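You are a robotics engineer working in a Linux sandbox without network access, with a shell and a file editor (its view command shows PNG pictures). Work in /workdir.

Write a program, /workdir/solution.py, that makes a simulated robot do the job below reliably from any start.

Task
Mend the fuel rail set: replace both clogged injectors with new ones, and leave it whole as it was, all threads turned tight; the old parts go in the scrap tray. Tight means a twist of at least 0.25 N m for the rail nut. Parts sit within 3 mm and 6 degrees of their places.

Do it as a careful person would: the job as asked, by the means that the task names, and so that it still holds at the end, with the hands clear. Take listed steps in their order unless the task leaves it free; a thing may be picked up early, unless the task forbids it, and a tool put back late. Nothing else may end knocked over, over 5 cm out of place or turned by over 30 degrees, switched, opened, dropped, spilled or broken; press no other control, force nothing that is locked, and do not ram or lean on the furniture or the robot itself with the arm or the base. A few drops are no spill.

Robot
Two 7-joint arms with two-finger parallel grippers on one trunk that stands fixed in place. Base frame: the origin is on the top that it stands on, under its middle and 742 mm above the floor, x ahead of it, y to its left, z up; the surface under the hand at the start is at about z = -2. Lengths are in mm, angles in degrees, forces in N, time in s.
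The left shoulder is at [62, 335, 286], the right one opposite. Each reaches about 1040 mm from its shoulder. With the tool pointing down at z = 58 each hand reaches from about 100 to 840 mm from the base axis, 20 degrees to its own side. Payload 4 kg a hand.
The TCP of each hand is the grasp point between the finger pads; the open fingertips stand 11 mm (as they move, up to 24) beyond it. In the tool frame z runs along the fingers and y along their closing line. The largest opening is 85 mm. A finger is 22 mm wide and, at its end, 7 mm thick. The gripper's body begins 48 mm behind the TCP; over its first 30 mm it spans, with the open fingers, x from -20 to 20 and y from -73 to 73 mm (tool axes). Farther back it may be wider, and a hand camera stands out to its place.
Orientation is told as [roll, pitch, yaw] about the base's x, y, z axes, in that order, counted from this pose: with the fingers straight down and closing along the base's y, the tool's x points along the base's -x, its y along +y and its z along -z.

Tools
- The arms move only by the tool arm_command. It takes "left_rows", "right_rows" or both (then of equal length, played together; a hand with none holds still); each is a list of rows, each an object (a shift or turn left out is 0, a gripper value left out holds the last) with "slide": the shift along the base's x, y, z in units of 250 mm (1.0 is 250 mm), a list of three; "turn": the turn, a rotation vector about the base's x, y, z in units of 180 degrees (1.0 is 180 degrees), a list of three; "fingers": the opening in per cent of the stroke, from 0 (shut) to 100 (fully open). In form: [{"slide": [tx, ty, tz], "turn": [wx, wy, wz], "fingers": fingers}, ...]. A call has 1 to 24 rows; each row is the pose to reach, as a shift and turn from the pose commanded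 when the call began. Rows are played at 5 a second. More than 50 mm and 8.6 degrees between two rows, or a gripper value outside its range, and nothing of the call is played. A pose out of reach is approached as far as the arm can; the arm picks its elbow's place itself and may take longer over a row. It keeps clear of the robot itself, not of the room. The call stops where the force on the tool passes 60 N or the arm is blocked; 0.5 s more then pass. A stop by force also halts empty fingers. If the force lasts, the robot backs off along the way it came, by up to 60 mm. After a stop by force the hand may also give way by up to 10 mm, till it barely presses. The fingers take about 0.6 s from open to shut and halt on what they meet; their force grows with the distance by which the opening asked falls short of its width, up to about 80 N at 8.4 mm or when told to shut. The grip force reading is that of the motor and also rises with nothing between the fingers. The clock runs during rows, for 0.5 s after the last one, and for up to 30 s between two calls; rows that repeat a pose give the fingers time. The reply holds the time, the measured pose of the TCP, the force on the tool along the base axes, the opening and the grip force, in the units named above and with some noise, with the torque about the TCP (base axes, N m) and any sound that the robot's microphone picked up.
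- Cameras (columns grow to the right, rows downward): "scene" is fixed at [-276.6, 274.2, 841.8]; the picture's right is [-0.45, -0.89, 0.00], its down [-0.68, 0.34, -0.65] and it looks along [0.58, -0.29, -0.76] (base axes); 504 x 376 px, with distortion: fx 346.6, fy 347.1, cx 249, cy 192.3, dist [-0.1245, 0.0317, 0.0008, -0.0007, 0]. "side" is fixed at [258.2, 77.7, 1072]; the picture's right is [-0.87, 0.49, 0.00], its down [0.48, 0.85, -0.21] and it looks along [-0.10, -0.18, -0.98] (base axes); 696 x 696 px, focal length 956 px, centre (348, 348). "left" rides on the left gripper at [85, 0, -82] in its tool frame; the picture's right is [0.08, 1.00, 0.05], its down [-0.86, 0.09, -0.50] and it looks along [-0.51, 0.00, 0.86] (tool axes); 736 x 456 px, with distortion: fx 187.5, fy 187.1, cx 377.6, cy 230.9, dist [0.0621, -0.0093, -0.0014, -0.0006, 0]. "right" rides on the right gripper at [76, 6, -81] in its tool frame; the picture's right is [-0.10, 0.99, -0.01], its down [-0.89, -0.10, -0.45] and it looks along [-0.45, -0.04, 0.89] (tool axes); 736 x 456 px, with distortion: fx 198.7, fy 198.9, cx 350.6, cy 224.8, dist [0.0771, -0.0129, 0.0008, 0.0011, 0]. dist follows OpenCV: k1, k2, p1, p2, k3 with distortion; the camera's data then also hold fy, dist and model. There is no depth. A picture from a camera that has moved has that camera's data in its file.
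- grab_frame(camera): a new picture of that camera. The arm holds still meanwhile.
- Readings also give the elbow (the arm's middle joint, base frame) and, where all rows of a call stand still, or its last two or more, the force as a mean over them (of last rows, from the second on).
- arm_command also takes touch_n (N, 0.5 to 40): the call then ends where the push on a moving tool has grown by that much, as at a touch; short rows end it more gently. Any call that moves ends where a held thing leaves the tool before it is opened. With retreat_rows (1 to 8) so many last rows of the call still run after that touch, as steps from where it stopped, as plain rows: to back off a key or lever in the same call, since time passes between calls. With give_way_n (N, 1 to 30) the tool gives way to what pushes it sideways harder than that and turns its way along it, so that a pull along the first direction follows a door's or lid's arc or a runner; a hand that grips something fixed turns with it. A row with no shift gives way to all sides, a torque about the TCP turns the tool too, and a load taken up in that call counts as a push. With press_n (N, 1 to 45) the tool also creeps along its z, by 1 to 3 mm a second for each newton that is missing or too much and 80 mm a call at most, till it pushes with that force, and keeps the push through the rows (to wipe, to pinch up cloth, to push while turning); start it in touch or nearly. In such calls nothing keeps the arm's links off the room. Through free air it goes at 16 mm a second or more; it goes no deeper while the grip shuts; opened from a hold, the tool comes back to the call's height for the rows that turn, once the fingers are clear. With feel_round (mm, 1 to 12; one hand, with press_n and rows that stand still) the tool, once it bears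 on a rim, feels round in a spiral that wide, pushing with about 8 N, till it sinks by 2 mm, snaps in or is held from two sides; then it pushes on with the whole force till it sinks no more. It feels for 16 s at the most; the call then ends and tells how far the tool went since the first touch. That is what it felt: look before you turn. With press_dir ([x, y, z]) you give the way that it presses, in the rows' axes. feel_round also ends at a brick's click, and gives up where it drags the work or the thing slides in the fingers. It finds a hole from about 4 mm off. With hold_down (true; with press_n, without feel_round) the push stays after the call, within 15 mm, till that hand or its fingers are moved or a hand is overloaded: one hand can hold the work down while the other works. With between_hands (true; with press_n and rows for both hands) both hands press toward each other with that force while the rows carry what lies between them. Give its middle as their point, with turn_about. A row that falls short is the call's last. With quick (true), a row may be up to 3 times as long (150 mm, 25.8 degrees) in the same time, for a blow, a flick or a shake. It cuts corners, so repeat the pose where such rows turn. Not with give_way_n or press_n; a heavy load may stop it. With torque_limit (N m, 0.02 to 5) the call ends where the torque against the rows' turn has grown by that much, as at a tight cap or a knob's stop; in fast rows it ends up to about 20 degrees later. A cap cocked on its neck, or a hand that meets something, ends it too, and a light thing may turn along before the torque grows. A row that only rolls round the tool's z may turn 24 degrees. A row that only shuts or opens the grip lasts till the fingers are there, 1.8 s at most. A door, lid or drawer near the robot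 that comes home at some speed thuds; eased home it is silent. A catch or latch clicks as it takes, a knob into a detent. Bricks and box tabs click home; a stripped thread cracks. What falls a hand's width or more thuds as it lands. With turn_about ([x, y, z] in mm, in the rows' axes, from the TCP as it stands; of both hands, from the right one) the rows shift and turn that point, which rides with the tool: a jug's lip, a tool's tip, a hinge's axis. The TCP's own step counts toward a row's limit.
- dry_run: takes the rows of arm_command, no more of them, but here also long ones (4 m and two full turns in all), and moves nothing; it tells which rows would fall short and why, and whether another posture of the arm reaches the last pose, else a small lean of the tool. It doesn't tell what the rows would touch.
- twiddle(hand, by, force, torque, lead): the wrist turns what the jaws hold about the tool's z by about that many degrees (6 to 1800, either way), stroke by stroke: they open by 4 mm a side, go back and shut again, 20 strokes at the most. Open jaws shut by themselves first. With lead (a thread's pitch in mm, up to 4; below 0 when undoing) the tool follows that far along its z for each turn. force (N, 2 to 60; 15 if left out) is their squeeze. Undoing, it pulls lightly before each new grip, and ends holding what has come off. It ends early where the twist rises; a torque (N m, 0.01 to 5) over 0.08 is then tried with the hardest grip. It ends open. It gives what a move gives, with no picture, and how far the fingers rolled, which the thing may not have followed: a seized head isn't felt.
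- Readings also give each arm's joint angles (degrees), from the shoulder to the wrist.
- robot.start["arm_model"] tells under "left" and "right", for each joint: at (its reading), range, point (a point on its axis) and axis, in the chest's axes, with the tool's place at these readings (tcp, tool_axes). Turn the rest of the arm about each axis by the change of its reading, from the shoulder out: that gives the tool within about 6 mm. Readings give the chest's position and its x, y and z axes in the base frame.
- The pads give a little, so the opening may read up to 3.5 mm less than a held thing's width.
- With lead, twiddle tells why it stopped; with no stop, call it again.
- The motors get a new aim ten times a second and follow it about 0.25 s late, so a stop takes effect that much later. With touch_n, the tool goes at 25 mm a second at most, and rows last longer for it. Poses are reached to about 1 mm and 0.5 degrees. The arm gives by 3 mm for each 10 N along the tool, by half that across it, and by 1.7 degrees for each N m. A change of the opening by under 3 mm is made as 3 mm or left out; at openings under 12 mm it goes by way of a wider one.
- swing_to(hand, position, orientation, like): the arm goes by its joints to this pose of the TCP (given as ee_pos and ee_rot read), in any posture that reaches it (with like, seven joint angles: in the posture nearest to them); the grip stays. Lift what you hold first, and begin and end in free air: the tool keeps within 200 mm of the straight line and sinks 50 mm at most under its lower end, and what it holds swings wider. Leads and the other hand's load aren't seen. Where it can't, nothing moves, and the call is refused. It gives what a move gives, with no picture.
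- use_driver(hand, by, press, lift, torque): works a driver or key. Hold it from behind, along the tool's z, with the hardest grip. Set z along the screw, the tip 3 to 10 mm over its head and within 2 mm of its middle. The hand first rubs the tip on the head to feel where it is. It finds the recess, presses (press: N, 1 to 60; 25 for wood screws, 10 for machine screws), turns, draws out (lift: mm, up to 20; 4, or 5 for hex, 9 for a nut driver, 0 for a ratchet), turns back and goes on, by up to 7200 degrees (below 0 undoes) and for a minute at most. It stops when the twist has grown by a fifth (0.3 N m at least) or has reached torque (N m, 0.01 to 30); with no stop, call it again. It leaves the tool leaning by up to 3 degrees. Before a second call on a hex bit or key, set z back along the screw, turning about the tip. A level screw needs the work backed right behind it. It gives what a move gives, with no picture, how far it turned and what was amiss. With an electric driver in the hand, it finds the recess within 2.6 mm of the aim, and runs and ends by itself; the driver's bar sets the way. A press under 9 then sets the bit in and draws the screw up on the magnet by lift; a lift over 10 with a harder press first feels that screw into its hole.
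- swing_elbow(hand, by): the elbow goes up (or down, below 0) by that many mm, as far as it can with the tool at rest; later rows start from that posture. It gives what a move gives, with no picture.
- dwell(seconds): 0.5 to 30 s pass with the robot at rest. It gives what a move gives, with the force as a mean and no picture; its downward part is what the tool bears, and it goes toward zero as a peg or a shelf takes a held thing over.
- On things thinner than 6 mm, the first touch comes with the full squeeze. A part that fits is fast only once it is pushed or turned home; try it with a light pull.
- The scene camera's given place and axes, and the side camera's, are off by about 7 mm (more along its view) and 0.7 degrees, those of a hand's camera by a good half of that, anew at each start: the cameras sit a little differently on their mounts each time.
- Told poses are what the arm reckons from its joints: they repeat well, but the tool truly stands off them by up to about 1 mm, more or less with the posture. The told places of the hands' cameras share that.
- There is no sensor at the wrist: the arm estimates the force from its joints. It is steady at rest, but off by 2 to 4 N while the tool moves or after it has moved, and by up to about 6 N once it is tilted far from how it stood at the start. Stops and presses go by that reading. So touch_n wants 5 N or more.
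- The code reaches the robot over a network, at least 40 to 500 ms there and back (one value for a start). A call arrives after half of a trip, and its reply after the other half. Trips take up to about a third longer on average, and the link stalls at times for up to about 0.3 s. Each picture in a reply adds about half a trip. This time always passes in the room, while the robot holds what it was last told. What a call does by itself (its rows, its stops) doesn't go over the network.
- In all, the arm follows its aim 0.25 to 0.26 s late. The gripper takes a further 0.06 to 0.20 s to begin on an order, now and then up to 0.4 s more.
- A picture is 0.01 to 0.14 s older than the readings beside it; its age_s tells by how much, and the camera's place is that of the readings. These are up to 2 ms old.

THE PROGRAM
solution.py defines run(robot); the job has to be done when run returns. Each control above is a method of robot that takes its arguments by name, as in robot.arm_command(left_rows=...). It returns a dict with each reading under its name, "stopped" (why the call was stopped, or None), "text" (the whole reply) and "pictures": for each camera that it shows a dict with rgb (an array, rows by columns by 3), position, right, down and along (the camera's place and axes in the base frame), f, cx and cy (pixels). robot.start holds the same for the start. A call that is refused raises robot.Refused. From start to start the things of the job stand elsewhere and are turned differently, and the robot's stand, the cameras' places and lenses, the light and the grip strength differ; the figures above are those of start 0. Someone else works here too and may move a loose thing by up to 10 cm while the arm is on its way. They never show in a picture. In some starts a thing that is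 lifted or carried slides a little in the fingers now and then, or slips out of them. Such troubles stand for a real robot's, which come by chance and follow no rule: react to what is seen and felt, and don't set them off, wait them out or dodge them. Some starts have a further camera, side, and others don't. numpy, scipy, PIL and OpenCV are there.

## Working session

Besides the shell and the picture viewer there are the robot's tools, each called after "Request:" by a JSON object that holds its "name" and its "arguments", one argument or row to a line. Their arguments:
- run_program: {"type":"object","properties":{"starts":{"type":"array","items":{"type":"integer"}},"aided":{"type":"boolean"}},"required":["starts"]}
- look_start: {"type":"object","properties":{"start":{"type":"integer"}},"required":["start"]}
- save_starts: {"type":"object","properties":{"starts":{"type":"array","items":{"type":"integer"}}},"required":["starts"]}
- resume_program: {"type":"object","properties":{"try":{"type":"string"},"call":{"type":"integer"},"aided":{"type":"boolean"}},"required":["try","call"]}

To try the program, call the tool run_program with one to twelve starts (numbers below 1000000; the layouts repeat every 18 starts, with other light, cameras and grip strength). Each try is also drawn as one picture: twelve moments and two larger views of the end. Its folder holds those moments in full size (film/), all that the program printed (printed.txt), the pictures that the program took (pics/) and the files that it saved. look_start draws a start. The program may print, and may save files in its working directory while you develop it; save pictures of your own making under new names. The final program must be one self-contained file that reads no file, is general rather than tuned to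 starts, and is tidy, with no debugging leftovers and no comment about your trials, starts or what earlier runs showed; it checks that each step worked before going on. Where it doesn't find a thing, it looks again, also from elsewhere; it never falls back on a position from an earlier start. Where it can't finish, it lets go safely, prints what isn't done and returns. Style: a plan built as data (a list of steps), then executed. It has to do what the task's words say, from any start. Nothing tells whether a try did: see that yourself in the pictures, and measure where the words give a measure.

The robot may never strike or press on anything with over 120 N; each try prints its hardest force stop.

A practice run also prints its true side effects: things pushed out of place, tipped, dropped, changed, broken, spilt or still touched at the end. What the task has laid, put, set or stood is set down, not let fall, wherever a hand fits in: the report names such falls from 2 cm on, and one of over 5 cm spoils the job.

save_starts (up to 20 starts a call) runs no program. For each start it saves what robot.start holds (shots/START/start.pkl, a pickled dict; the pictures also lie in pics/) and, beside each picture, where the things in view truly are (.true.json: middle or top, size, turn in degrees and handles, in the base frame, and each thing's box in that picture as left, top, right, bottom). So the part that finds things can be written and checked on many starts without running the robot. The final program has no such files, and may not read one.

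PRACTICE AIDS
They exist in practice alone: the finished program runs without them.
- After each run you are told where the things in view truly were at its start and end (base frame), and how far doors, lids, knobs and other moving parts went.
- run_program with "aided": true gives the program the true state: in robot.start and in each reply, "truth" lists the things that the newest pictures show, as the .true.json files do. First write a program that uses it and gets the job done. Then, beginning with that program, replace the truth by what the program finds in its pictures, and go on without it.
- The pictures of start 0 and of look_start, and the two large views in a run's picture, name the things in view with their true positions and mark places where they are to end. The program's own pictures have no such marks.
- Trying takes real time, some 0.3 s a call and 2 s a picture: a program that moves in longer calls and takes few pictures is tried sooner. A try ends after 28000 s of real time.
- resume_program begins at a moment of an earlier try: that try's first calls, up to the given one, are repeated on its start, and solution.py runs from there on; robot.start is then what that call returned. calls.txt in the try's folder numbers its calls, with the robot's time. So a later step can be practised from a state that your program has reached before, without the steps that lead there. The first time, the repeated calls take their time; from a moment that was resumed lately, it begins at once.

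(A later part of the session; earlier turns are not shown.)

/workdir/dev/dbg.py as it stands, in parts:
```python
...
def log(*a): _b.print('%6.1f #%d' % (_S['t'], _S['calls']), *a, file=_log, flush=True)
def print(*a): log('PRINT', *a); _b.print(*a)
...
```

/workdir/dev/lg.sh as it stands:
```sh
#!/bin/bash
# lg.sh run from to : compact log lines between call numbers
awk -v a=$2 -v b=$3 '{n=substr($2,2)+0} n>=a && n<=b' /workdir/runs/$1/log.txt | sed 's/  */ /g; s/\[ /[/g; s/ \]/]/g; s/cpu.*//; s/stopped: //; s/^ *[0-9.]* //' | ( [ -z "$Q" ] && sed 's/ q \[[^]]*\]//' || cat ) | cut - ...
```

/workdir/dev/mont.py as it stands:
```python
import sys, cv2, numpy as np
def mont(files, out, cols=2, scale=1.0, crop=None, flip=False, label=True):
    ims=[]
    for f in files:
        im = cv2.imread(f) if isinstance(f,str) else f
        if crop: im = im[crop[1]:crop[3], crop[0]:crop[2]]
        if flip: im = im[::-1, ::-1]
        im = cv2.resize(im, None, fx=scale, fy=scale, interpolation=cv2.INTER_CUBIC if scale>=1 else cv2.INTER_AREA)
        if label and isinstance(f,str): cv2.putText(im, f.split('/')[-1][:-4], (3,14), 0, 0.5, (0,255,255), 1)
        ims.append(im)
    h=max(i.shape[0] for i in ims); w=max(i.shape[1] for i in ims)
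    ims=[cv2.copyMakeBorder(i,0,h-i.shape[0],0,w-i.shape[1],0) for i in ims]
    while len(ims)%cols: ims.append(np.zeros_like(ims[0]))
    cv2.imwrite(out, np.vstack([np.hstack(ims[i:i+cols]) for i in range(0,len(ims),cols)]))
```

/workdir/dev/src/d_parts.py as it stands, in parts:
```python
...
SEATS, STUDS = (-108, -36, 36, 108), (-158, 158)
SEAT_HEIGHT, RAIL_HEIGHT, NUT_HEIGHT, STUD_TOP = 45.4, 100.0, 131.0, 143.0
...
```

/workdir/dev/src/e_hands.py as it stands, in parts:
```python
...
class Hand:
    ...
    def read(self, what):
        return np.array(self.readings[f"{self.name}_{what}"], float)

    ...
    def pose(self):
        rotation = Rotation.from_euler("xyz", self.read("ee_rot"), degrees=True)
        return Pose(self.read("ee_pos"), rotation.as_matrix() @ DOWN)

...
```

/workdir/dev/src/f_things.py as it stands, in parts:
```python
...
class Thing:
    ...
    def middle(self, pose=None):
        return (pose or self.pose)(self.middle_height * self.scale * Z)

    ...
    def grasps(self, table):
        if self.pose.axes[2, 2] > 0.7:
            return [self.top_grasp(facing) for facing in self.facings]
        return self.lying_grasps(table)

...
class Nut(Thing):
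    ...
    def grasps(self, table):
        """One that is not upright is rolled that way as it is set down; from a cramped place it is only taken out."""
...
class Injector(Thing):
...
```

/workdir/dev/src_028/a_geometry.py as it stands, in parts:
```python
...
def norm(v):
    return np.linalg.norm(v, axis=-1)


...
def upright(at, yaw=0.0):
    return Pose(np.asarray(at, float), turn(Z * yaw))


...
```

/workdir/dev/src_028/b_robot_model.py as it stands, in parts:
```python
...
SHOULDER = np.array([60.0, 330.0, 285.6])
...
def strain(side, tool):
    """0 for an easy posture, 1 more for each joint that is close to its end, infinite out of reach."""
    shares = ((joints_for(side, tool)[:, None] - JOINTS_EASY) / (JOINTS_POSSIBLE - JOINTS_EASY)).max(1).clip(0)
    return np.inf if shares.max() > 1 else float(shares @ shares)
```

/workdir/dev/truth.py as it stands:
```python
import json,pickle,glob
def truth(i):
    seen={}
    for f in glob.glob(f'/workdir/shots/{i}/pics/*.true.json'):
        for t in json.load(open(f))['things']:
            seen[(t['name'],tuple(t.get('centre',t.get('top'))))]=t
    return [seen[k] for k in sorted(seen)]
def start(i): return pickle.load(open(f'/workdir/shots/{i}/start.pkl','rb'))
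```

```bash
cd /workdir/dev; cat src/g_bench.py
```

```text
# ---------------------------------------------------------------- the bench

def find_set(views):
    """The manifold's frame and the scale of the set, from the mounted rail; None if it isn't seen."""
    rough = blue_streak(views, RAIL_HEIGHT + 20, 250)
    if rough is None:
        return None
    pose = rough[0] if rough[0].axes[0, 1] > 0 else rough[0].turned(Z * 180)

    def rail(x):
        return pose.nudged((*x[:3], 0, 0, x[3])) @ upright(-22 * x[4] * Z)

    def shape(x):
        nuts = [rail(x)(np.array([stud, 0, 32]) * x[4]) for stud in STUDS]
        return rail_outlines(rail(x), x[4], [nut + NUT * x[4] for nut in nuts])[:1] + [
            outline for nut in nuts for outline in nut_outlines(upright(nut), x[4])]

    fits = []
    for start in ((0, 0, 0, 0, scale) for scale in (0.92, 0.97, 1.02, 1.07)):
        x, shares = align(views, lambda x: shape(x + start), (8, 5, 8, 2, 0.04))
        fits.append((shares[0] + shares[1:].mean(), x + start))
    x = max(fits, key=lambda fit: fit[0])[1]
    return rail(x) @ upright(-RAIL_HEIGHT * x[4] * Z), x[4]


def find_tray(views, table):
    """The scrap tray's pose and its half sides and height; None if it isn't seen."""
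    chart, rim = (Chart(*WORK_AREA, table + height, 2.5) for height in (0, TRAY_HEIGHT))
    red = np.minimum(*(level.votes(views, lambda view: view.mask("red")) for level in (chart, rim)))
    for pose, size in map(rectangle, chart.patches(red > 0.55, 6000, 40000)):
        if size[0] < 1.5 * size[1]:
            start = np.array([0, 0, 0, size[0] / 2 + 1, size[1] / 2 + 1, TRAY_HEIGHT])

            def tray(x):
                return pose.nudged((x[0], x[1], 0, 0, 0, x[2]))

            def shape(x):
                return [("red", [tray(x)(box((-x[3], x[3]), (-x[4], x[4]), (0, x[5])))], [])]

            x = start + align(views, lambda x: shape(x + start), (8, 8, 5, 8, 8, 3), (8, 6, 4, 3, 3))[0]
            return tray(x), x[3:]
    return None


def find_holder(views, frame, scale):
    """The parts of the spares holder, a black plate with two pale sockets beside the manifold, if it is seen."""
    places = frame(box(np.r_[-360:-190:3, 190:360:3], np.arange(-90, 90, 3), (0,)))
    plate = np.vstack([box((-19, 19), np.linspace(-54, 54, 6), (4,)), box((-8, 8), (-54, 54), (4,))])
    sockets = np.vstack([lathe((21, 10.5), sides=6) + (0, y, 0) for y in (-32, 32)])
    around = np.vstack([box((-29, 29), np.linspace(-54, 54, 4), (0,)), box((-12, 12), (-64, 64), (0,))])
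    pale, dark = (offsets * scale @ frame.axes.T for offsets in (np.vstack([sockets, around]), plate))
    contrasts = contrast(views, places, pale, dark)
    if contrasts.max() < 0.35:
        return []

    def holder(x):
        return Pose(places[contrasts.argmax()] + (*x, 0), frame.axes).place(HOLDER, scale)

    def shape(x):
        plate, *sockets = holder(x)
        return [("dark", [plate], sockets), ("light", sockets, [])]

    return holder(align(views, shape, (3, 3), (3, 2.5, 2))[0])


def find_leaflet(views, frame):
    """The space that the leaflet takes up behind the manifold, from print that two views both show.

    If too little of it is matched, that is all the space in which it may stand.
    """
    sheet = frame @ Pose(180 * Y, turn(X * (90 - LEAFLET_LEAN)))
    grid = sheet(Chart((-450, 450), (0, 340), 0, 1.0).points)
    sift, features, points = cv2.SIFT_create(contrastThreshold=0.02), [], []
    for view in views:
        pixels = view.project(grid)
        clear = cv2.erode(np.uint8(sample(view.clear, pixels) > 0.99), np.ones((9, 9)))
        spots, descriptors = sift.detectAndCompute(np.uint8(sample(view.tint("light"), pixels).clip(0, 255)), clear)
        if len(spots) > 2:
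            rays = unit([grid[round(spot.pt[1]), round(spot.pt[0])] - view.camera.at for spot in spots])
            features.append((view.camera.at, rays, descriptors))
    for (eye, rays, descriptors), (other_eye, other_rays, others) in itertools.combinations(features, 2):
        for best, second in cv2.BFMatcher().knnMatch(descriptors, others, k=2):
            a, b = rays[best.queryIdx], other_rays[best.trainIdx]
            if best.distance < 0.8 * second.distance and angle_between(a, b) > 8:
                ways = np.column_stack([a, -b, unit(np.cross(a, b))])
                along, other_along, miss = np.linalg.solve(ways, other_eye - eye)
                if abs(miss) < 6 and min(along, other_along) > 0:
                    points.append(eye + along * a)
    points = np.array([point for point in points if 15 < frame.local(point)[2] < 320]).reshape(-1, 3)
    best = np.zeros((0, 3))
    for yaw, foot in itertools.product(range(-24, 25), range(100, 320, 3)):
        stand = frame @ upright(foot * Y, yaw)
        local = stand.local(points)
        on_sheet = local[abs(local[:, 1] - local[:, 2] * np.tan(np.radians(LEAFLET_LEAN))) < 6]
        if len(on_sheet) > len(best):
            best, pose = on_sheet, stand
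    if len(best) < 25:
        return (frame @ upright(125 * Y))(LEAFLET * (400, 1, 1))
    left, right = np.percentile(best[:, 0], (0.5, 99.5))
    half = max((right - left) / 2 + 35, LEAFLET_WIDTH - (right - left) / 2)
    return (pose @ upright((left + right) / 2 * X))(LEAFLET * (half, 1, 1))


def plain_table(views, chart):
    """Which points of a chart the views show as bare table: even, and of the colour that most of it has."""
    def plain(view):
        logs = np.log(cv2.GaussianBlur(view.rgb, (0, 0), 1.5) + 10)
        hues = logs - logs.mean(2, keepdims=True)
        pixels = view.project(chart.points[view.shows(chart.points)]).astype(int)
        usual = np.median(hues[pixels[:, 1], pixels[:, 0]], axis=0) if len(pixels) else ORIGIN
        even = cv2.morphologyEx(logs.mean(2), cv2.MORPH_GRADIENT, np.ones((5, 5))) < 0.15
        return (even & (norm(hues - usual) < 0.08)) & view.clear

    return chart.votes(views, plain) > 0.6


def green_places(views, table):
    """Places on the table where the views agree that something green lies or stands, the likeliest first."""
    places = []
    for height in (10, 38):
        chart = Chart(*WORK_AREA, table + height, 2.5)
        votes = chart.votes(views, lambda view: view.mask("green"))
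        for level in (0.3, 0.6):
            places += [(len(patch) * level, patch.mean(0)) for patch in chart.patches(votes > level, 100, 2500)]
    chosen = []
    for _, place in sorted(places, key=lambda place: -place[0]):
        if all(norm((place - other)[:2]) > 28 for other in chosen):
            chosen.append(place)
    return chosen


def find_spares(views, table, scale):
    """The loose new injectors, the likeliest first."""
    spares = []
    for place in green_places(views, table)[:5]:
        patch = place + box((-8, 0, 8), (-8, 0, 8), (0,))
        showing = [view for view in views if sample(view.mask("green"), view.project(patch)).mean() > 0.15]
        spare = Injector(upright(place), scale, mounted=False)
        spare.pose, match = spare.find(showing, place, 30, table)
        if match > FAINT_MATCH and all(norm(spare.middle() - other.middle()) > 18 for other in spares):
            spares.append(spare)
    return spares


class Bench:
    """What is known about the table and the things on it."""

    def __init__(self, views):
        found = find_set(views)
        if found is None:
            raise Trouble("the fuel rail is not in view")
        self.frame, self.scale = found
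        self.rail = Rail(self.spot(0, RAIL_HEIGHT), self.scale)
        self.nuts = [Nut(self.spot(x, NUT_HEIGHT), self.scale) for x in STUDS]
        self.studs = [nut.pose.at for nut in self.nuts]
        self.seated = [Injector(self.spot(x, SEAT_HEIGHT), self.scale) for x in SEATS]
        self.leaflet = find_leaflet(views, self.frame)
        views = [view.without([self.leaflet] + self.rail.parts()) for view in views]
        self.clogged_seats = self.find_clogged(views)
        for seat in self.clogged_seats:
            self.seated[seat].tint = "brown"
        views = [view.without(part for injector in self.seated for part in injector.parts()) for view in views]
        self.tray, self.tray_size = find_tray(views, self.table) or (None, None)
        self.spares = find_spares(views, self.table, self.scale)[:2]
        if self.tray is None or len(self.spares) < 2:
            raise Trouble("the scrap tray or a new injector is not in view")
        views = [view.without(self.frame.place(MANIFOLD, self.scale)) for view in views]
        self.holder = find_holder(views, self.frame, self.scale)
        self.chart = Chart((60, 700), (-620, 620), self.table, 5)
        near_set = (abs(self.frame.local(self.chart.points)[..., :2]) < (550, 380)).all(2)
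        self.bare = plain_table(views, self.chart) & near_set
        self.things = [self.rail, *self.nuts, *self.seated, *self.spares]

    def find_clogged(self, views):
        """The two seats whose injectors are not green."""
        greens = np.array([injector.overlap(views) for injector in self.seated])
        order = np.argsort(greens)
        if greens[order[2]] < 0.15 + greens[order[1]]:
            raise Trouble("the clogged injectors cannot be told from the good ones")
        return sorted(order[:2])

    @property
    def table(self):
        return self.frame.at[2]

    def spot(self, x, height):
        return self.frame @ upright(np.array([x, 0, height]) * self.scale)

    def fit_to_ear(self, views, number):
        """Takes the set's height from close views of the rail's ear under a nut, and the stud's place from the nut."""
        covers = [part for nut in self.nuts for part in nut.parts()]

        def shape(x):
            return rail_outlines(self.rail.pose.nudged((0, x[0], x[1], 0, 0, x[2])), self.scale, covers)[:1]

        rise = align(views, shape, (2, 3, 0.5))[0][1] * Z
        self.frame, self.rail.pose = self.frame.moved(rise), self.rail.pose.moved(rise)
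        self.studs[number] = np.array([*self.nuts[number].pose.at[:2], self.spot(0, NUT_HEIGHT).at[2]])

    def fit_to_studs(self):
        """Takes the manifold's frame from where the studs were seen to come through the rail's ears."""
        first, second = self.studs
        self.scale = norm(second - first) / (STUDS[1] - STUDS[0])
        self.frame = upright((first + second) / 2 - NUT_HEIGHT * self.scale * Z, heading(second - first))
        self.rail.pose = self.spot(0, RAIL_HEIGHT)
        for injector, x in zip(self.seated, SEATS):
            injector.pose = injector.home = self.spot(x, SEAT_HEIGHT)
        for thing in self.things:
            thing.scale = self.scale

    def tray_parts(self):
        a, b, height = self.tray_size
        walls = [wall * (sign, sign, 1) for sign in (-1, 1)
                 for wall in (box((a - 6, a), (-b, b), (0, height)), box((-a, a), (b - 6, b), (0, height)))]
        return self.tray.place(walls)

    def is_in_tray(self, thing):
        return (abs(self.tray.local(thing.middle())) < self.tray_size - 8)[:2].all()

    def parts(self, leave_out):
        """All that stands on the table."""
        things = [thing for thing in self.things if thing not in leave_out and not thing.lost]
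        return (self.frame.place(MANIFOLD, self.scale) + [self.leaflet] + self.tray_parts() + self.holder
                + [part for thing in things for part in thing.parts()])

    def lookalikes(self, thing):
        """The parts that could be taken for a thing."""
        others = [other for other in self.things if other.name == thing.name and other is not thing]
        leaflet_pictures = (3 * self.leaflet + self.leaflet.mean(0)) / 4
        fixtures = self.holder[1:] + [leaflet_pictures] if thing in self.nuts else STAND_PARTS
        return [part for other in others for part in other.parts()] + fixtures

    def free_room(self, leave_out):
        """A function that tells how far points are from anything that is not bare table."""
        def cells(points):
            return ((points - self.chart.points[0, 0]) / self.chart.step)[..., 1::-1]

        free = np.pad(np.uint8(self.bare)[1:-1, 1:-1], 1)
        for part in self.parts(leave_out) + STAND_PARTS:
            paint(free, cells(part), 0)
        room = cv2.distanceTransform(free, cv2.DIST_L2, 5) * self.chart.step
        return lambda points: sample(room, cells(points))

    def hazard(self, points):
        """How hard it is to fetch what falls at these points: most among the runners and behind them."""
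        x, y, height = self.frame.local(points).T
        from_runners = np.hypot((abs(x) - 130).clip(0), (20 - y).clip(0))
        cramped = np.exp(-self.free_room(self.things)(points) / 25)
        return (0.2 + 0.4 * cramped + np.exp(-from_runners / 50)) * (1 + height / 300)
```

```bash
cd /workdir/dev; cat > t41.py <<'E'
from lib import *
from truth import truth,start
print({k:[ (j['range']) for j in v['joints']] if 'joints' in v else v.keys() for k,v in start(0)['arm_model'].items() if isinstance(v,dict)})
for i in range(18):
    T=truth(i); r=[t for t in T if t['name']=='fuel rail'][0]; sc=r['size'][0]/339; F=upright([*r['centre'][:2],r['centre'][2]-123*sc],r['yaw'])
    cl=[t['centre'] for t in T if t['name']=='clogged injector']
    out=[]
    for x in SEATS:
        inj=Injector(F@upright(np.array([x,0,SEAT_HEIGHT])*sc),sc)
        s=''
        for side in (1,-1):
            sh=SHOULDER*(1,side,1); g=min((strain(side,g.tool) for g in inj.grasps(0)))
            s+=' %4.0f/%-4.1f'%(norm((inj.pose.at-sh)[:2]),g)
        out.append(('*' if any(norm(inj.middle()-c)<25 for c in cl) else ' ')+s)
    print('%2d'%i,' |'.join(out))
E
python3 t41.py; grep -h "shift<lift<pull_injector" ../runs/02[689]_start*/log.txt | wc -l
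```

```text
{'left': dict_keys(['at', 'range', 'point', 'axis', 'slides', 'tcp', 'tool_axes']), 'right': dict_keys(['at', 'range', 'point', 'axis', 'slides', 'tcp', 'tool_axes'])}
 0    298/0.0   437/0.0  |   362/0.0   380/0.0  |*  428/0.0   327/0.0  |*  495/0.0   281/0.0 
 1 *  204/inf   534/0.0  |   261/0.1   472/0.0  |*  322/0.0   411/0.0  |   386/0.0   352/0.0 
 2    279/0.0   571/0.0  |   306/0.0   505/0.0  |*  344/0.0   440/0.0  |*  390/0.0   376/0.0 
 3 *  242/0.2   562/0.0  |   300/0.0   497/0.0  |*  365/0.0   436/0.0  |   433/0.0   380/0.0 
 4 *  219/1.0   512/0.0  |   279/0.0   453/0.0  |   341/0.0   397/0.0  |*  404/0.0   344/0.0 
 5 *  263/0.0   569/0.0  |   303/0.0   508/0.0  |   351/0.0   449/0.0  |*  405/0.0   393/0.0 
 6 *  252/0.1   546/0.0  |*  307/0.0   484/0.0  |   368/0.0   425/0.0  |   432/0.0   370/0.0 
 7 *  265/0.0   505/0.0  |   324/0.0   451/0.0  |*  385/0.0   401/0.0  |   448/0.0   356/0.0 
 8    407/0.0   416/0.0  |   462/0.0   364/0.0  |*  520/0.0   318/0.0  |*  580/0.0   280/0.0 
 9 *  218/inf   573/0.0  |   256/0.1   508/0.0  |*  305/0.0   443/0.0  |   359/0.0   380/0.0 
10    400/0.0   407/0.0  |   449/0.0   347/0.0  |*  501/0.0   290/0.0  |*  557/0.0   238/0.4 
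11 *  339/0.0   458/0.0  |   401/0.0   394/0.0  |   467/0.0   335/0.0  |*  535/0.0   284/0.0 
12    296/0.0   537/0.0  |*  335/0.0   473/0.0  |   382/0.0   411/0.0  |*  435/0.0   351/0.0 
13    271/0.0   543/0.0  |*  315/0.0   479/0.0  |   367/0.0   416/0.0  |*  424/0.0   356/0.0 
14 *  344/0.0   364/0.0  |*  416/0.0   328/0.0  |   489/0.0   306/0.0  |   563/0.0   301/0.0 
15    348/0.0   448/0.0  |*  414/0.0   392/0.0  |   482/0.0   344/0.0  |*  553/0.0   306/0.0 
16 *  259/0.0   577/0.0  |   295/0.0   503/0.0  |*  344/0.0   430/0.0  |   402/0.0   359/0.0 
17    329/0.0   385/0.0  |*  394/0.0   326/0.0  |   460/0.0   270/0.0  |*  526/0.0   222/0.9 
89
```

```bash
cd /workdir/dev; cat > t42.py <<'E'
import glob,re,numpy as np
from truth import start
print(start(0)['arm_model']['left']['range'])
rows=[]
for f in sorted(glob.glob('../runs/0[12]*_start*/log.txt')):
    L=open(f).read().split('\n')
    for k,l in enumerate(L):
        if 'shift<lift<pull_injector' in l and 'set_gap' not in l:
            m=re.findall(r'\[([^\]]*)\]',l); p=np.array(m[0].split(),float); F=np.array(m[2].split(),float); q=m[3]
            side=1 if ' L ' in l else -1
            r=np.hypot(p[0]-60,p[1]-330*side)
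            if r>440 or F[2]<-10: rows.append((f.split('/')[2],side,round(r),F,'pop' in l,q))
for r in rows: print(*r)
E
python3 t42.py; W=260 Q=1 ./lg.sh 028_start99 279 306
```

```text
[[-175.0, 175.0], [-126.0, 126.0], [-175.0, 175.0], [2.0, 145.0], [-175.0, 175.0], [-117.0, 117.0], [-175.0, 175.0]]
021_start37 -1 536 [0. 0. 1.] True  72  39  -4  82   3  59 -10
021_start45 -1 574 [ 1. -2. -2.] True  72  44   2  72  -1  64 -16
023_start37 -1 536 [ 0.  0. -1.] True  65  41 -16  81  12  60 -17
024_start55 -1 535 [0. 0. 0.] True  65  40 -16  82  12  60 -17
026_start73 -1 533 [ 0.  1. -2.] True  61  41 -23  82  17  60 -20
026_start81 -1 573 [ 0.  0. -3.] True  60  46 -23  72  18  65 -29
028_start91 -1 534 [ 1.  0. -1.] True  65  41 -17  82  12  60 -17
028_start99 -1 574 [  7.  16. -30.] False  55  50 -32  73  26  64 -34
028_start99 -1 574 [ 1. -1.  2.] False  55  50 -31  74  26  64 -34
028_start99 -1 574 [  7.  16. -32.] False  53  52 -36  72  30  66 -21
028_start99 -1 574 [2. 0. 0.] False  54  51 -36  73  30  65 -21
028_start99 -1 573 [  6.  17. -32.] False  52  53 -40  72  33  67  -8
028_start99 -1 573 [ 0. -1.  0.] False  52  52 -39  73  33  66  -8
028_start99 -1 574 [  6.  16. -31.] False  51  54 -43  72  35  68   6
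028_start99 -1 574 [ 0. -1.  1.] False  51  54 -42  72  35  68   6
028_start99 -1 573 [  8.  16. -29.] False  61  48 -20  72  16  63  33
028_start99 -1 573 [2. 0. 1.] False  61  48 -20  73  16  63  33
028_start99 -1 574 [  8.  18. -30.] False  59  49 -22  72  18  64  47
028_start99 -1 574 [4. 3. 0.] False  59  49 -22  72  18  63  47
029_start91 -1 535 [ 0.  2. -1.] True  65  40 -17  82  12  60 -18
029_start99 -1 573 [  5.  17. -30.] False  54  51 -36  73  30  66 -36
029_start99 -1 573 [0. 0. 1.] False  54  51 -35  73  30  65 -36
029_start99 -1 574 [  7.  18. -32.] False  53  52 -38  72  32  67 -23
029_start99 -1 573 [1. 2. 0.] False  53  52 -38  73  32  66 -23
029_start99 -1 574 [  7.  16. -32.] False  51  54 -43  72  36  68 -10
029_start99 -1 574 [2. 0. 1.] False  51  53 -42  73  36  67 -10
029_start99 -1 573 [  6.  17. -30.] False  63  48 -16  73  13  62  20
029_start99 -1 573 [0. 0. 1.] False  63  47 -16  73  13  62  20
029_start99 -1 574 [  7.  16. -29.] False  61  48 -20  72  16  63  33
029_start99 -1 573 [2. 0. 1.] False  61  48 -20  73  16  63  33
029_start99 -1 574 [  8.  16. -29.] False  60  50 -24  71  19  65  46
029_start99 -1 575 [ 2. -1.  2.] False  60  49 -24  71  19  64  46
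029_start99 -1 574 [  7.  16. -26.] False   80   48   18   72  -14   65 -111
029_start99 -1 574 [2. 0. 3.] False   80   48   18   72  -14   64 -111
029_start99 -1 574 [  8.  17. -29.] False   82   48   21   71  -16   66 -125
029_start99 -1 574 [ 4.  1. -1.] False   82   48   21   72  -16   65 -125
#279 R follow<move<travel [245.3 213.5 187.] [-1.2 0.2 -50.3] g 18.9 F [2 0 -1] T 0.01 q [59 44 -24 66 16 74 48]
#281 R follow<travel<travel [496. -359.9 376.4] [-0.1 -0.5 174.4] g 18.9 F [0 0 -1] T -0.06 q [2 17 9 73 -3 90 1]
#282 R follow<travel<travel [370.3 -539.6 380.8] [-0.1 -0.1 120.2] g 18.9 F [2 0 0] T -0.08 q [-14 8 25 85 -4 88 -22]
#283 L set_gap<travel<travel [370.2 539.4 379.5] [0.1 0. -120.1] g 23.7 F [0 0 -1] T -0.05 q [-33 8 2 84 0 88 -25]
#285 L follow<travel<travel [245. 213.9 157.4] [1. 0.7 84.8] g 23.7 F [0 0 0] T 0.1 q [-4 4 -36 136 2 41 62]
#286 L follow<travel<travel [245.7 214.3 157.7] [1.1 0.8 84.9] g 23.7 F [0 0 -1] T 0.07 q [-4 4 -35 136 2 41 62]
#287 view 33 left look<pull_injector<scrap_injector
#288 L follow<move<settle [244.9 213.2 132.4] [1.1 0.8 84.9] g 23.7 F [-2 0 1] T 0.04 q [-4 10 -38 139 8 34 54]
#289 L shift<feel<close_on [245.2 212.9 112.] [1.1 0.8 84.9] g 23.7 F [-1 0 0] T 0.07 q [0 14 -36 141 14 29 48]
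#290 L set_gap<close_on<pull_injector [243.6 213.1 111.9] [1. 0.6 84.6] g 12.3 F [-1 3 0] T -0.16 q [0 14 -36 141 14 29 48]
#291 view 34 left look<take<lift
#291 SEE injector fit_in_hand [238.1 213.3 65.4] yaw -95.9 tilt 1.3 grip [0. -0. 76.5] chg [0.2 -0. 0.8] [0. 0.2 0.5] 
#292 L shift<lift<pull_injector [244.1 212.8 142.4] [0.9 0.8 84.7] g 12.3 F [-1 0 -2] T -0.02 q [-6 7 -39 138 6 37 57] heard: pop
#293 L follow<move<travel [245. 213. 157.5] [0.9 0.8 84.7] g 12.3 F [0 1 -2] T -0.01 q [-7 4 -40 136 3 41 61]
#295 L follow<travel<travel [193.2 -180.4 144.7] [0. 0.1 89.8] g 12.3 F [1 -1 -1] T 0.1 q [58 42 -31 83 23 62 -3]
#296 view 35 left look<look<look_at
#298 L follow<travel<travel [226.5 -186.4 118.5] [-0.3 -40.1 -149.4] g 12.3 F [0 2 -1] T 0.18 q [38 50 -22 86 -28 55 -66]
#299 L follow<move<scrap_injector [225.7 -186. 79.] [-0.3 -40.1 -149.4] g 12.3 F [0 0 -1] T 0.11 q [38 54 -22 87 -29 51 -63]
#300 L shift<feel<scrap_injector [225.8 -186.4 58.6] [-0.3 -40.3 -149.5] g 12.3 F [1 3 3] T 0.28 q [38 56 -22 87 -29 49 -61]
#301 L set_gap<let_go<scrap_injector [225.7 -186.1 56.7] [-0.3 -40.3 -148.9] g 24.8 F [0 0 0] T -0.08 q [38 56 -22 87 -29 49 -61]
#302 L follow<move<let_go [245.7 -174.1 84.] [-0.3 -40.3 -148.9] g 24.8 F [-1 1 0] T 0.16 q [36 53 -22 86 -28 53 -62]
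#303 L set_gap<travel<travel [245.5 -174.2 83.7] [-0.3 -40.3 -148.9] g 85.2 F [-1 1 0] T 0.15 q [36 53 -22 86 -28 53 -62]
#305 L follow<travel<travel [191.6 -179.1 143.4] [-0.2 0.3 -150.2] g 85.2 F [-1 -2 0] T -0.06 q [77 38 2 84 -1 59 -104]
#306 view 36 left look<look<look_at
#306 SEE injector find match 0.78 [210. -206.3 11.9] yaw 98.1 tilt 86.1 
#306 STEP scrap the second clogged injector
```

```bash
cd /workdir/dev; cp -r src src_029; cat src/a_geometry.py | sed -n 1,140p; cat ed.py
```

```text
"""Mends the fuel rail set: nuts and rail off, clogged injectors out, new ones in, rail and nuts back on.

Lengths are in mm and angles in degrees. Part sizes are nominal; the set's own scale is measured.
"""
import contextlib
import copy
import functools
import itertools
from dataclasses import dataclass, replace

import cv2
import numpy as np
from scipy.ndimage import map_coordinates
from scipy.optimize import least_squares
from scipy.spatial import ConvexHull
from scipy.spatial.transform import Rotation

# ---------------------------------------------------------------- geometry

X, Y, Z = np.eye(3)
ORIGIN = np.zeros(3)
DOWN = np.diag([-1.0, 1.0, -1.0])


class Trouble(Exception):
    """A step has not worked."""


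class NoRoom(Trouble):
    """No arm can get to a place; nothing has been touched."""


def norm(v):
    return np.linalg.norm(v, axis=-1)


def unit(v):
    return np.asarray(v, float) / np.maximum(norm(v), 1e-12)[..., None]


def turn(vector):
    """The rotation by a rotation vector in degrees."""
    return cv2.Rodrigues(np.radians(np.asarray(vector, float)))[0]


def turn_vector(axes):
    return Rotation.from_matrix(axes).as_rotvec(degrees=True)


def heading(v):
    return np.degrees(np.arctan2(v[1], v[0]))


def angle_between(a, b):
    return np.degrees(np.arccos(np.clip(unit(a) @ unit(b), -1, 1)))


def wrap(angle):
    return (angle + 180) % 360 - 180


def axes_from(z, x):
    """Axes with this z, and with x as near to the given one as can be."""
    z = unit(z)
    x = unit(x - z * (x @ z))
    return np.column_stack([x, np.cross(z, x), z])


def tilted(axes, tilt):
    """The axes turned the shortest way until their z is at this angle to the vertical."""
    return turn(unit(np.cross(axes[:, 2], Z)) * (angle_between(axes[:, 2], Z) - tilt)) @ axes


@dataclass(frozen=True, eq=False)
class Pose:
    """A place and three axes (columns). Calling it maps points out of its frame."""
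    at: np.ndarray
    axes: np.ndarray

    def __call__(self, points):
        return np.asarray(points, float) @ self.axes.T + self.at

    def __matmul__(self, other):
        return Pose(self(other.at), self.axes @ other.axes)

    def place(self, parts, scale=1.0):
        return [self(part * scale) for part in parts]

    def local(self, points):
        return (np.asarray(points, float) - self.at) @ self.axes

    def inverse(self):
        return Pose(self.local(ORIGIN), self.axes.T)

    def moved(self, shift):
        return Pose(self.at + shift, self.axes)

    def turned(self, vector):
        return Pose(self.at, turn(vector) @ self.axes)

    def backed(self, distance):
        """Drawn back along its own z."""
        return self.moved(-distance * self.axes[:, 2])

    def way_to(self, other):
        """The shift and the rotation vector that lead to another pose."""
        return other.at - self.at, turn_vector(other.axes @ self.axes.T)

    def nudged(self, change):
        """Shifted by change[:3] and turned by change[3:6], both in its own axes."""
        return Pose(self(change[:3]), self.axes @ turn(change[3:6]))


def upright(at, yaw=0.0):
    return Pose(np.asarray(at, float), turn(Z * yaw))


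def from_above(at, facing):
    """The pose of a tool that points down, with its camera toward this heading."""
    return Pose(np.asarray(at, float), axes_from(-Z, turn(Z * facing) @ X))


def box(xs, ys, zs):
    return np.array(list(itertools.product(xs, ys, zs)), float)


def lathe(*rings, sides=24):
    """The vertices of rings (z, radius) round the z axis."""
    a = np.arange(sides) * 2 * np.pi / sides
    return np.vstack([np.column_stack([r * np.cos(a), r * np.sin(a), np.full(sides, z)]) for z, r in rings])


def rod(start, end, radius):
    along = np.subtract(end, start, dtype=float)
    pose = Pose(np.asarray(start, float), axes_from(along, np.eye(3)[abs(along).argmin()]))
    return pose(lathe((0, radius), (norm(along), radius), sides=12))


def wireframe(parts, spacing):
    """Points along the edges and face diagonals of convex parts."""
def sub(f,a,b):
    p=f if f.startswith('/') or '.py' in f and '_' not in f[:2] else 'src/'+f; s=open(p).read(); assert s.count(a)>=1,(f,a); open(p,'w').write(s.replace(a,b,1))
def cut(f,a,b,new):
    """replace from the start of a up to (not including) b"""
    p='src/'+f; s=open(p).read(); i=s.index(a); j=s.index(b,i+1) if b else len(s); open(p,'w').write(s[:i]+new+s[j:])
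```

```bash
cd /workdir/dev; grep -n "PRINT" ../runs/029_start91/log.txt ../runs/029_start94/log.txt
```

```text
../runs/029_start91/log.txt:117: 249.9 #120 PRINT Trouble in the step 'take off the first rail nut': the right arm was stopped on its way.
../runs/029_start91/log.txt:450: 853.2 #438 PRINT Trouble in the step 'put the rail back': the rail slipped out of the left hand.
../runs/029_start91/log.txt:683:1274.4 #662 PRINT Trouble in the step 'screw the second rail nut on tight': the nut slipped out of the right hand.
../runs/029_start91/log.txt:807:1552.8 #784 PRINT The fuel rail set is mended.
../runs/029_start94/log.txt:325: 703.1 #322 PRINT Trouble in the step 'fit the second new injector': the right arm cannot reach its place.
../runs/029_start94/log.txt:357: 760.5 #354 PRINT Trouble in the step 'fit the second new injector': the right arm finds no way to its place.
../runs/029_start94/log.txt:737:1583.1 #725 PRINT The fuel rail set is mended.
```

```bash
cd /workdir/dev; W=300 Q=1 ./lg.sh 029_start91 113 135; echo; W=300 Q=1 ./lg.sh 029_start94 312 375
```

```text
#113 R shift<is_held_down<unscrew [196.7 232.8 154.7] [-0.1 0.1 -63.8] g 23.7 F [1 1 -2] T 0.06 q [59 49 -37 69 29 71 21]
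#114 R shift<is_held_down<unscrew [196.5 232. 150.2] [-0.2 0. -63.8] g 23.7 F [0 -1 -1] T 0.02 q [59 49 -37 69 29 70 21]
#115 R shift<feel<unscrew [196.5 231.9 150.2] [-0.1 0. -63.8] g 23.7 F [1 1 0] T 0.03 q [59 49 -37 69 29 70 21] stopped in row 5 (right hand): the force on the tool changed by as much as was asked; the commanded pose now l
#116 R shift<feel<unscrew [196.5 231.9 150.2] [-0.1 0.1 -63.8] g 23.7 F [1 1 0] T 0.04 q [59 49 -37 69 29 70 21] stopped in row 4 (right hand): the force on the tool changed by as much as was asked; the commanded pose now l
#117 view 12 right look<take<lift
#117 SEE nut fit_in_hand [196.5 231.9 129.7] yaw 116.2 tilt 0.1 grip [-0. -0. 27.6] chg [-0. -0. 0.7] [0. 0. 0.] 
#118 R shift<lift<unscrew [196.3 232.8 175.8] [-0.1 0.1 -63.8] g 23.7 F [3 1 -2] T -0.08 q [59 48 -37 67 28 74 22]
#120 R follow<travel<travel [220.7 90.7 148.7] [-6.3 17. -75.2] g 23.0 F [-2 3 1] T -0.02 q [28 33 -42 108 9 38 35] stops so far: 1 stopped in row 10 (right hand): the arm was blocked (hand on something outside); the commanded pose is now the
#120 PRINT Trouble in the step 'take off the first rail nut': the right arm was stopped on its way.
#121 R shift<draw_back<carry_out [221.2 90.6 178.2] [-6.3 16.2 -74.8] g 23.0 F [1 1 0] T 0.08 q [27 30 -44 105 8 44 36] stops so far: 1
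#121 STEP take off the first rail nut
#122 R follow<move<travel [224.1 87.3 192.6] [-6.3 16.2 -74.8] g 23.0 F [1 2 -1] T -0.01 q [26 29 -45 104 6 46 36] stops so far: 1
#124 R follow<travel<travel [445.5 -200. 36.9] [0.2 0.1 -74.1] g 23.0 F [1 1 1] T 0.09 q [1 40 -25 113 30 33 59] stops so far: 1
#125 R shift<feel<park [445.1 -199.5 17.6] [0.2 0.1 -74.1] g 23.0 F [2 0 -1] T 0.1 q [2 42 -23 114 32 30 58] stops so far: 1 stopped in row 14 (right hand): the force on the tool changed by as much as was asked; the commanded pose now 
#126 R shift<feel<park [445.3 -199.5 17.6] [0.2 0.1 -74.1] g 23.0 F [1 0 -1] T 0.08 q [2 42 -23 114 32 30 57] stops so far: 1 stopped in row 4 (right hand): the force on the tool changed by as much as was asked; the commanded pose now l
#127 R set_gap<let_go<park [445.3 -199.5 17.5] [0.2 0.1 -74.1] g 34.9 F [2 0 -2] T 0.08 q [2 42 -23 114 32 30 57] stops so far: 1
#128 R follow<move<let_go [444.5 -200. 53.3] [0.2 0.1 -74.1] g 34.9 F [1 1 0] T 0.0 q [0 38 -27 113 29 35 60] stops so far: 1
#129 R follow<move<travel [445.1 -200.4 67.7] [0.2 0.1 -74.1] g 34.9 F [1 0 -1] T -0.08 q [-1 37 -28 112 28 37 61] stops so far: 1
#130 R set_gap<travel<travel [445.2 -200.1 67.7] [0.2 0.1 -74.1] g 85.1 F [1 0 -1] T -0.08 q [-1 37 -28 112 28 37 61] stops so far: 1
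#132 R follow<travel<travel [445. -199.2 72.8] [0.2 0.1 -90.3] g 85.1 F [0 0 0] T 0.08 q [2 35 -24 112 23 37 49] stops so far: 1
#133 view 13 right look<look<look_at
#135 R follow<travel<travel [445.3 -199.7 72.6] [-0.3 -0.1 -179.9] g 85.1 F [1 1 -1] T 0.03 q [16 33 -4 112 3 35 -21] stops so far: 1

#312 L follow<travel<travel [369.4 540.1 379.8] [0.2 0.2 -119.8] g 85.3 F [1 -1 0] T -0.02 q [22 15 74 86 -14 90 -8]
#313 R set_gap<travel<travel [370.8 -540. 379.5] [-0.1 0.2 119.9] g 23.5 F [1 2 -1] T 0.04 q [13 11 59 86 -9 88 -14]
#315 R follow<travel<travel [464.9 -70.7 250.6] [6.1 -1.4 -80.6] g 23.5 F [2 1 0] T 0.13 q [43 23 12 89 -1 63 68]
#316 R follow<travel<travel [17.9 207.5 65.6] [0.1 -10.3 65.7] g 23.5 F [2 3 1] T 0.07 q [84 44 -21 95 33 39 122]
#317 R follow<travel<travel [17.9 208.9 66.] [0.1 -10.3 65.7] g 23.5 F [1 2 1] T 0.03 q [84 44 -21 95 33 39 122]
#318 view 43 right look<look<pick_up
#318 SEE injector fit match 0.82 [37.5 240.6 7.2] yaw -19.1 tilt 88.8 
#318 SEE injector fit match 0.85 [39.1 243.7 3.8] yaw -24.0 tilt 89.7 
#319 R set_gap<travel<travel [17.9 208.9 65.9] [0.1 -10.3 65.7] g 30.8 F [1 2 1] T 0.03 q [84 44 -21 95 33 39 122]
#321 R follow<travel<travel [34.1 244.6 64.4] [0.1 -12.1 65.] g 30.8 F [3 1 0] T 0.09 q [84 46 -20 90 33 40 124]
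#322 R follow<move<settle [35.7 247.5 55.2] [0.1 -12.1 65.] g 30.8 F [2 0 0] T 0.03 q [84 47 -19 89 33 39 124] right hand out of reach, approached as far as the arm can: row 1 (row 1: the arm would meet the robot's body; 
#322 PRINT Trouble in the step 'fit the second new injector': the right arm cannot reach its place.
#323 R set_gap<draw_back<carry_out [35.6 247.4 55.] [-0.4 -12. 65.1] g 36.7 F [1 0 1] T 0.0 q [84 48 -19 89 33 40 124]
#324 R shift<draw_back<carry_out [33.2 241.3 84.7] [-0.4 -12. 65.1] g 36.7 F [0 2 0] T -0.15 q [84 44 -21 89 32 43 125]
#324 STEP fit the second new injector
#325 R follow<move<travel [29.8 232.7 128.8] [-0.1 -11.8 64.6] g 36.7 F [1 2 0] T -0.07 q [82 40 -23 88 30 48 126]
#327 R follow<travel<travel [465.2 -99.1 280.8] [1.3 5.7 -100.1] g 36.7 F [1 1 1] T -0.07 q [36 20 12 88 -9 69 58]
#328 R follow<travel<travel [369.6 -540. 379.4] [-0.2 -0.1 120.] g 36.7 F [1 1 0] T 0.04 q [7 10 51 86 -8 88 -16]
#330 L follow<travel<travel [111.1 181.9 860.2] [-80. 72.6 23.2] g 85.3 F [1 -1 -1] T -0.27 q [95 -43 -6 68 24 71 3]
#331 L follow<travel<travel [-102.6 175.1 293.8] [-0.4 9.6 32.8] g 85.3 F [2 0 1] T 0.2 q [136 -18 2 124 -1 64 13]
#332 L follow<travel<travel [-40.9 236.5 162.] [-0.3 -25.1 0.] g 85.3 F [0 0 -1] T 0.06 q [149 10 -11 135 12 59 12]
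#333 view 44 left look<look<look_at
#335 L follow<travel<travel [128. 236.6 216.7] [13.5 -21.5 147.5] g 85.3 F [2 -1 2] T -0.09 q [80 -5 53 135 -8 71 6]
#336 L follow<travel<travel [128. 236.5 216.6] [13.5 -21.5 147.4] g 85.3 F [2 -1 2] T -0.08 q [80 -5 53 135 -8 71 6]
#337 view 45 left look<look<look_at
#337 SEE injector find match 0.81 [38. 240.7 7.4] yaw -18.0 tilt 88.2 
#339 L follow<travel<travel [369.8 540.1 379.9] [-0.2 0.1 -120.] g 85.3 F [0 0 1] T 0.08 q [25 18 82 86 -18 91 -4]
#340 R set_gap<travel<travel [369.7 -540. 379.3] [-0.2 -0.1 120.] g 23.5 F [1 0 0] T 0.06 q [7 10 51 86 -8 88 -16]
#342 R follow<travel<travel [464.6 -70.5 250.2] [6.4 -2. -81.4] g 23.5 F [2 1 0] T 0.04 q [40 23 7 89 2 63 64]
#343 R follow<travel<travel [16.7 209.3 65.9] [0.2 -11. 64.3] g 23.5 F [1 1 0] T -0.07 q [83 44 -24 96 37 39 116]
#344 R follow<travel<travel [17. 209.1 66.3] [0.2 -11. 64.3] g 23.5 F [1 1 0] T -0.04 q [83 44 -24 96 37 39 116]
#345 view 46 right look<look<pick_up
#345 SEE injector fit match 0.81 [37.9 240.9 7.4] yaw -26.1 tilt 90.0 
#345 SEE injector fit match 0.85 [39. 243.6 4.1] yaw -23.7 tilt 89.6 
#346 dry can_follow<travel<travel right hand would fall short: row 4, 5, 6, 7, 8 (row 4: the arm would meet the other arm; short by 6.0 mm and 0.0 degrees; another posture of the arm reaches the last pose)
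#347 dry can_follow<travel<travel right hand would fall short: row 4, 5, 6, 7, 8 (row 4: the arm would meet the other arm; short by 15.0 mm and 2.0 degrees; another posture of the arm reaches the last pose)
#348 dry can_follow<travel<travel right hand would fall short: row 6, 8, 9, 10, 11, 12 (row 6: the arm would meet the other arm; short by 3.0 mm and 2.0 degrees; another posture of the arm reaches the last pose)
#349 dry can_follow<travel<travel right hand would fall short: row 8, 9, 10, 11, 12, 13, 14, 15 (row 8: the arm would meet the other arm; short by 15.0 mm and 0.0 degrees; another posture of the arm reaches the last pose)
#350 dry can_follow<travel<travel right hand would fall short: row 13, 14, 15, 16, 17, 18, 19, 20 (row 13: the arm would meet the other arm; short by 11.0 mm and 0.0 degrees; another posture of the arm reaches the last pose)
#351 dry can_follow<travel<travel right hand would fall short: row 10, 11, 12, 13 (row 10: the arm would meet the other arm; short by 34.0 mm and 0.0 degrees; another posture of the arm reaches the last pose)
#352 dry can_follow<travel<travel right hand would fall short: row 3, 4, 5, 6 (row 3: the arm would meet the other arm; short by 6.0 mm and 0.0 degrees; another posture of the arm reaches the last pose)
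#353 dry can_follow<travel<travel right hand would fall short: row 3, 4, 5, 6 (row 3: the arm would meet the other arm; short by 6.0 mm and 0.0 degrees; another posture of the arm reaches the last pose)
#354 dry can_follow<travel<travel right hand would fall short: row 3, 4, 5, 6 (row 3: the arm would meet the other arm; short by 6.0 mm and 0.0 degrees; another posture of the arm reaches the last pose)
#354 PRINT Trouble in the step 'fit the second new injector': the right arm finds no way to its place.
#355 R set_gap<draw_back<carry_out [17. 209.1 66.2] [0.2 -11. 64.3] g 29.7 F [1 1 0] T -0.05 q [83 44 -24 96 37 39 116]
#356 R shift<draw_back<carry_out [14.7 203.9 96.] [0.2 -11.1 64.2] g 29.7 F [0 0 -1] T 0.05 q [82 41 -26 95 36 43 118]
#356 STEP fit the second new injector
#358 R follow<travel<travel [484.9 -115.1 246.8] [6.1 -0.7 -95.2] g 29.7 F [0 2 0] T -0.1 q [37 22 11 90 0 63 58]
#359 R follow<travel<travel [369.8 -539.9 379.1] [0.2 0.1 120.1] g 29.7 F [1 2 0] T -0.01 q [10 10 54 86 -8 88 -16]
#361 L follow<travel<travel [-29.5 141. 336.2] [8.7 16.5 90.7] g 85.3 F [2 -2 1] T -0.04 q [118 -29 2 123 0 67 -25]
#362 L follow<travel<travel [-40.8 236.6 162.6] [-13.4 -21.7 32.8] g 85.3 F [0 0 0] T 0.28 q [142 11 -18 135 13 60 -20]
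#363 view 47 left look<look<look_at
#365 L follow<travel<travel [-40.8 237.7 295.2] [25.3 0.2 -90.1] g 85.3 F [2 1 0] T 0.26 q [146 -5 -11 119 9 89 112]
#366 L follow<travel<travel [-41.2 238.1 162.1] [25.1 0.1 -90.] g 85.3 F [1 0 1] T 0.24 q [151 10 -8 135 12 59 103]
#367 view 48 left look<look<look_at
#367 SEE injector find match 0.83 [38.4 241.1 6.8] yaw -16.6 tilt 88.4 
#369 L follow<travel<travel [-61.5 158.9 374.3] [14.3 17.7 74.2] g 85.3 F [2 -1 2] T -0.21 q [113 -30 4 118 -12 74 1]
#370 L follow<travel<travel [209.1 485.6 857.] [-58.5 77. 161.5] g 85.3 F [2 1 1] T 0.05 q [24 -32 -15 67 71 95 -25]
#371 L follow<travel<travel [370.4 539.4 380.1] [0. -0.1 -120.2] g 85.3 F [2 0 0] T 0.06 q [86 -20 100 86 20 91 -46]
#373 L follow<travel<travel [369.4 540.3 379.9] [0. -0.1 -119.7] g 85.3 F [2 0 1] T 0.13 q [86 -20 100 86 20 91 -46]
#374 L unwind<travel<send_to_rest [369.9 540.1 379.5] [0.2 -0.2 -120.] g 85.3 F [1 0 2] T -0.03 q [-30 8 5 84 -1 88 -25]
```

```bash
cd /workdir/dev; sed -n 118,123p ../runs/029_start91/calls.txt | cut -c1-600; cat t24.py | head -60; cat mock_extra.py; cat ../runs/029_start91/printed.txt
```

```text
118 246.8 s arm_command
119 247.3 s dry_run
120 249.9 s arm_command
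121 251.7 s arm_command
122 252.9 s arm_command
123 253.1 s dry_run
import sys; A=sys.argv[1:]; sys.argv=['x']
src=open("mock.py").read().split("if __name__")[0]; exec(src)
_f=Hand.follow; P=[]
def follow(s,poses):
    if s.held: P.append((G['i'],local('title'),s.held.name,np.array([G['b'].frame.local(s.held.middle(p@s.grip))/G['b'].scale for p in [s.aim]+poses])))
    _f(s,poses)
Hand.follow=follow
for i in map(int,A):
    r=R(i); G.update(i=i,log=[],r=r); t=time.time(); run(r); print(i,round(r.t),round(time.time()-t),*r.notes)
    pickle.dump(([p for p in P if p[0]==i],[G['b'].frame.local(p)/G['b'].scale for p in G['b'].parts([])+STAND_PARTS]),open('/tmp/carry_%d.pkl'%i,'wb'))

_se=Hand.search
def search(s,*a):
    t=time.time(); r=_se(s,*a); G['r'].notes.append('S%s/%.0fs'%(r and len(r),time.time()-t)); return r
Hand.search=search
Trouble in the step 'take off the first rail nut': the right arm was stopped on its way.
Trouble in the step 'put the rail back': the rail slipped out of the left hand.
Trouble in the step 'screw the second rail nut on tight': the nut slipped out of the right hand.
The fuel rail set is mended.
```

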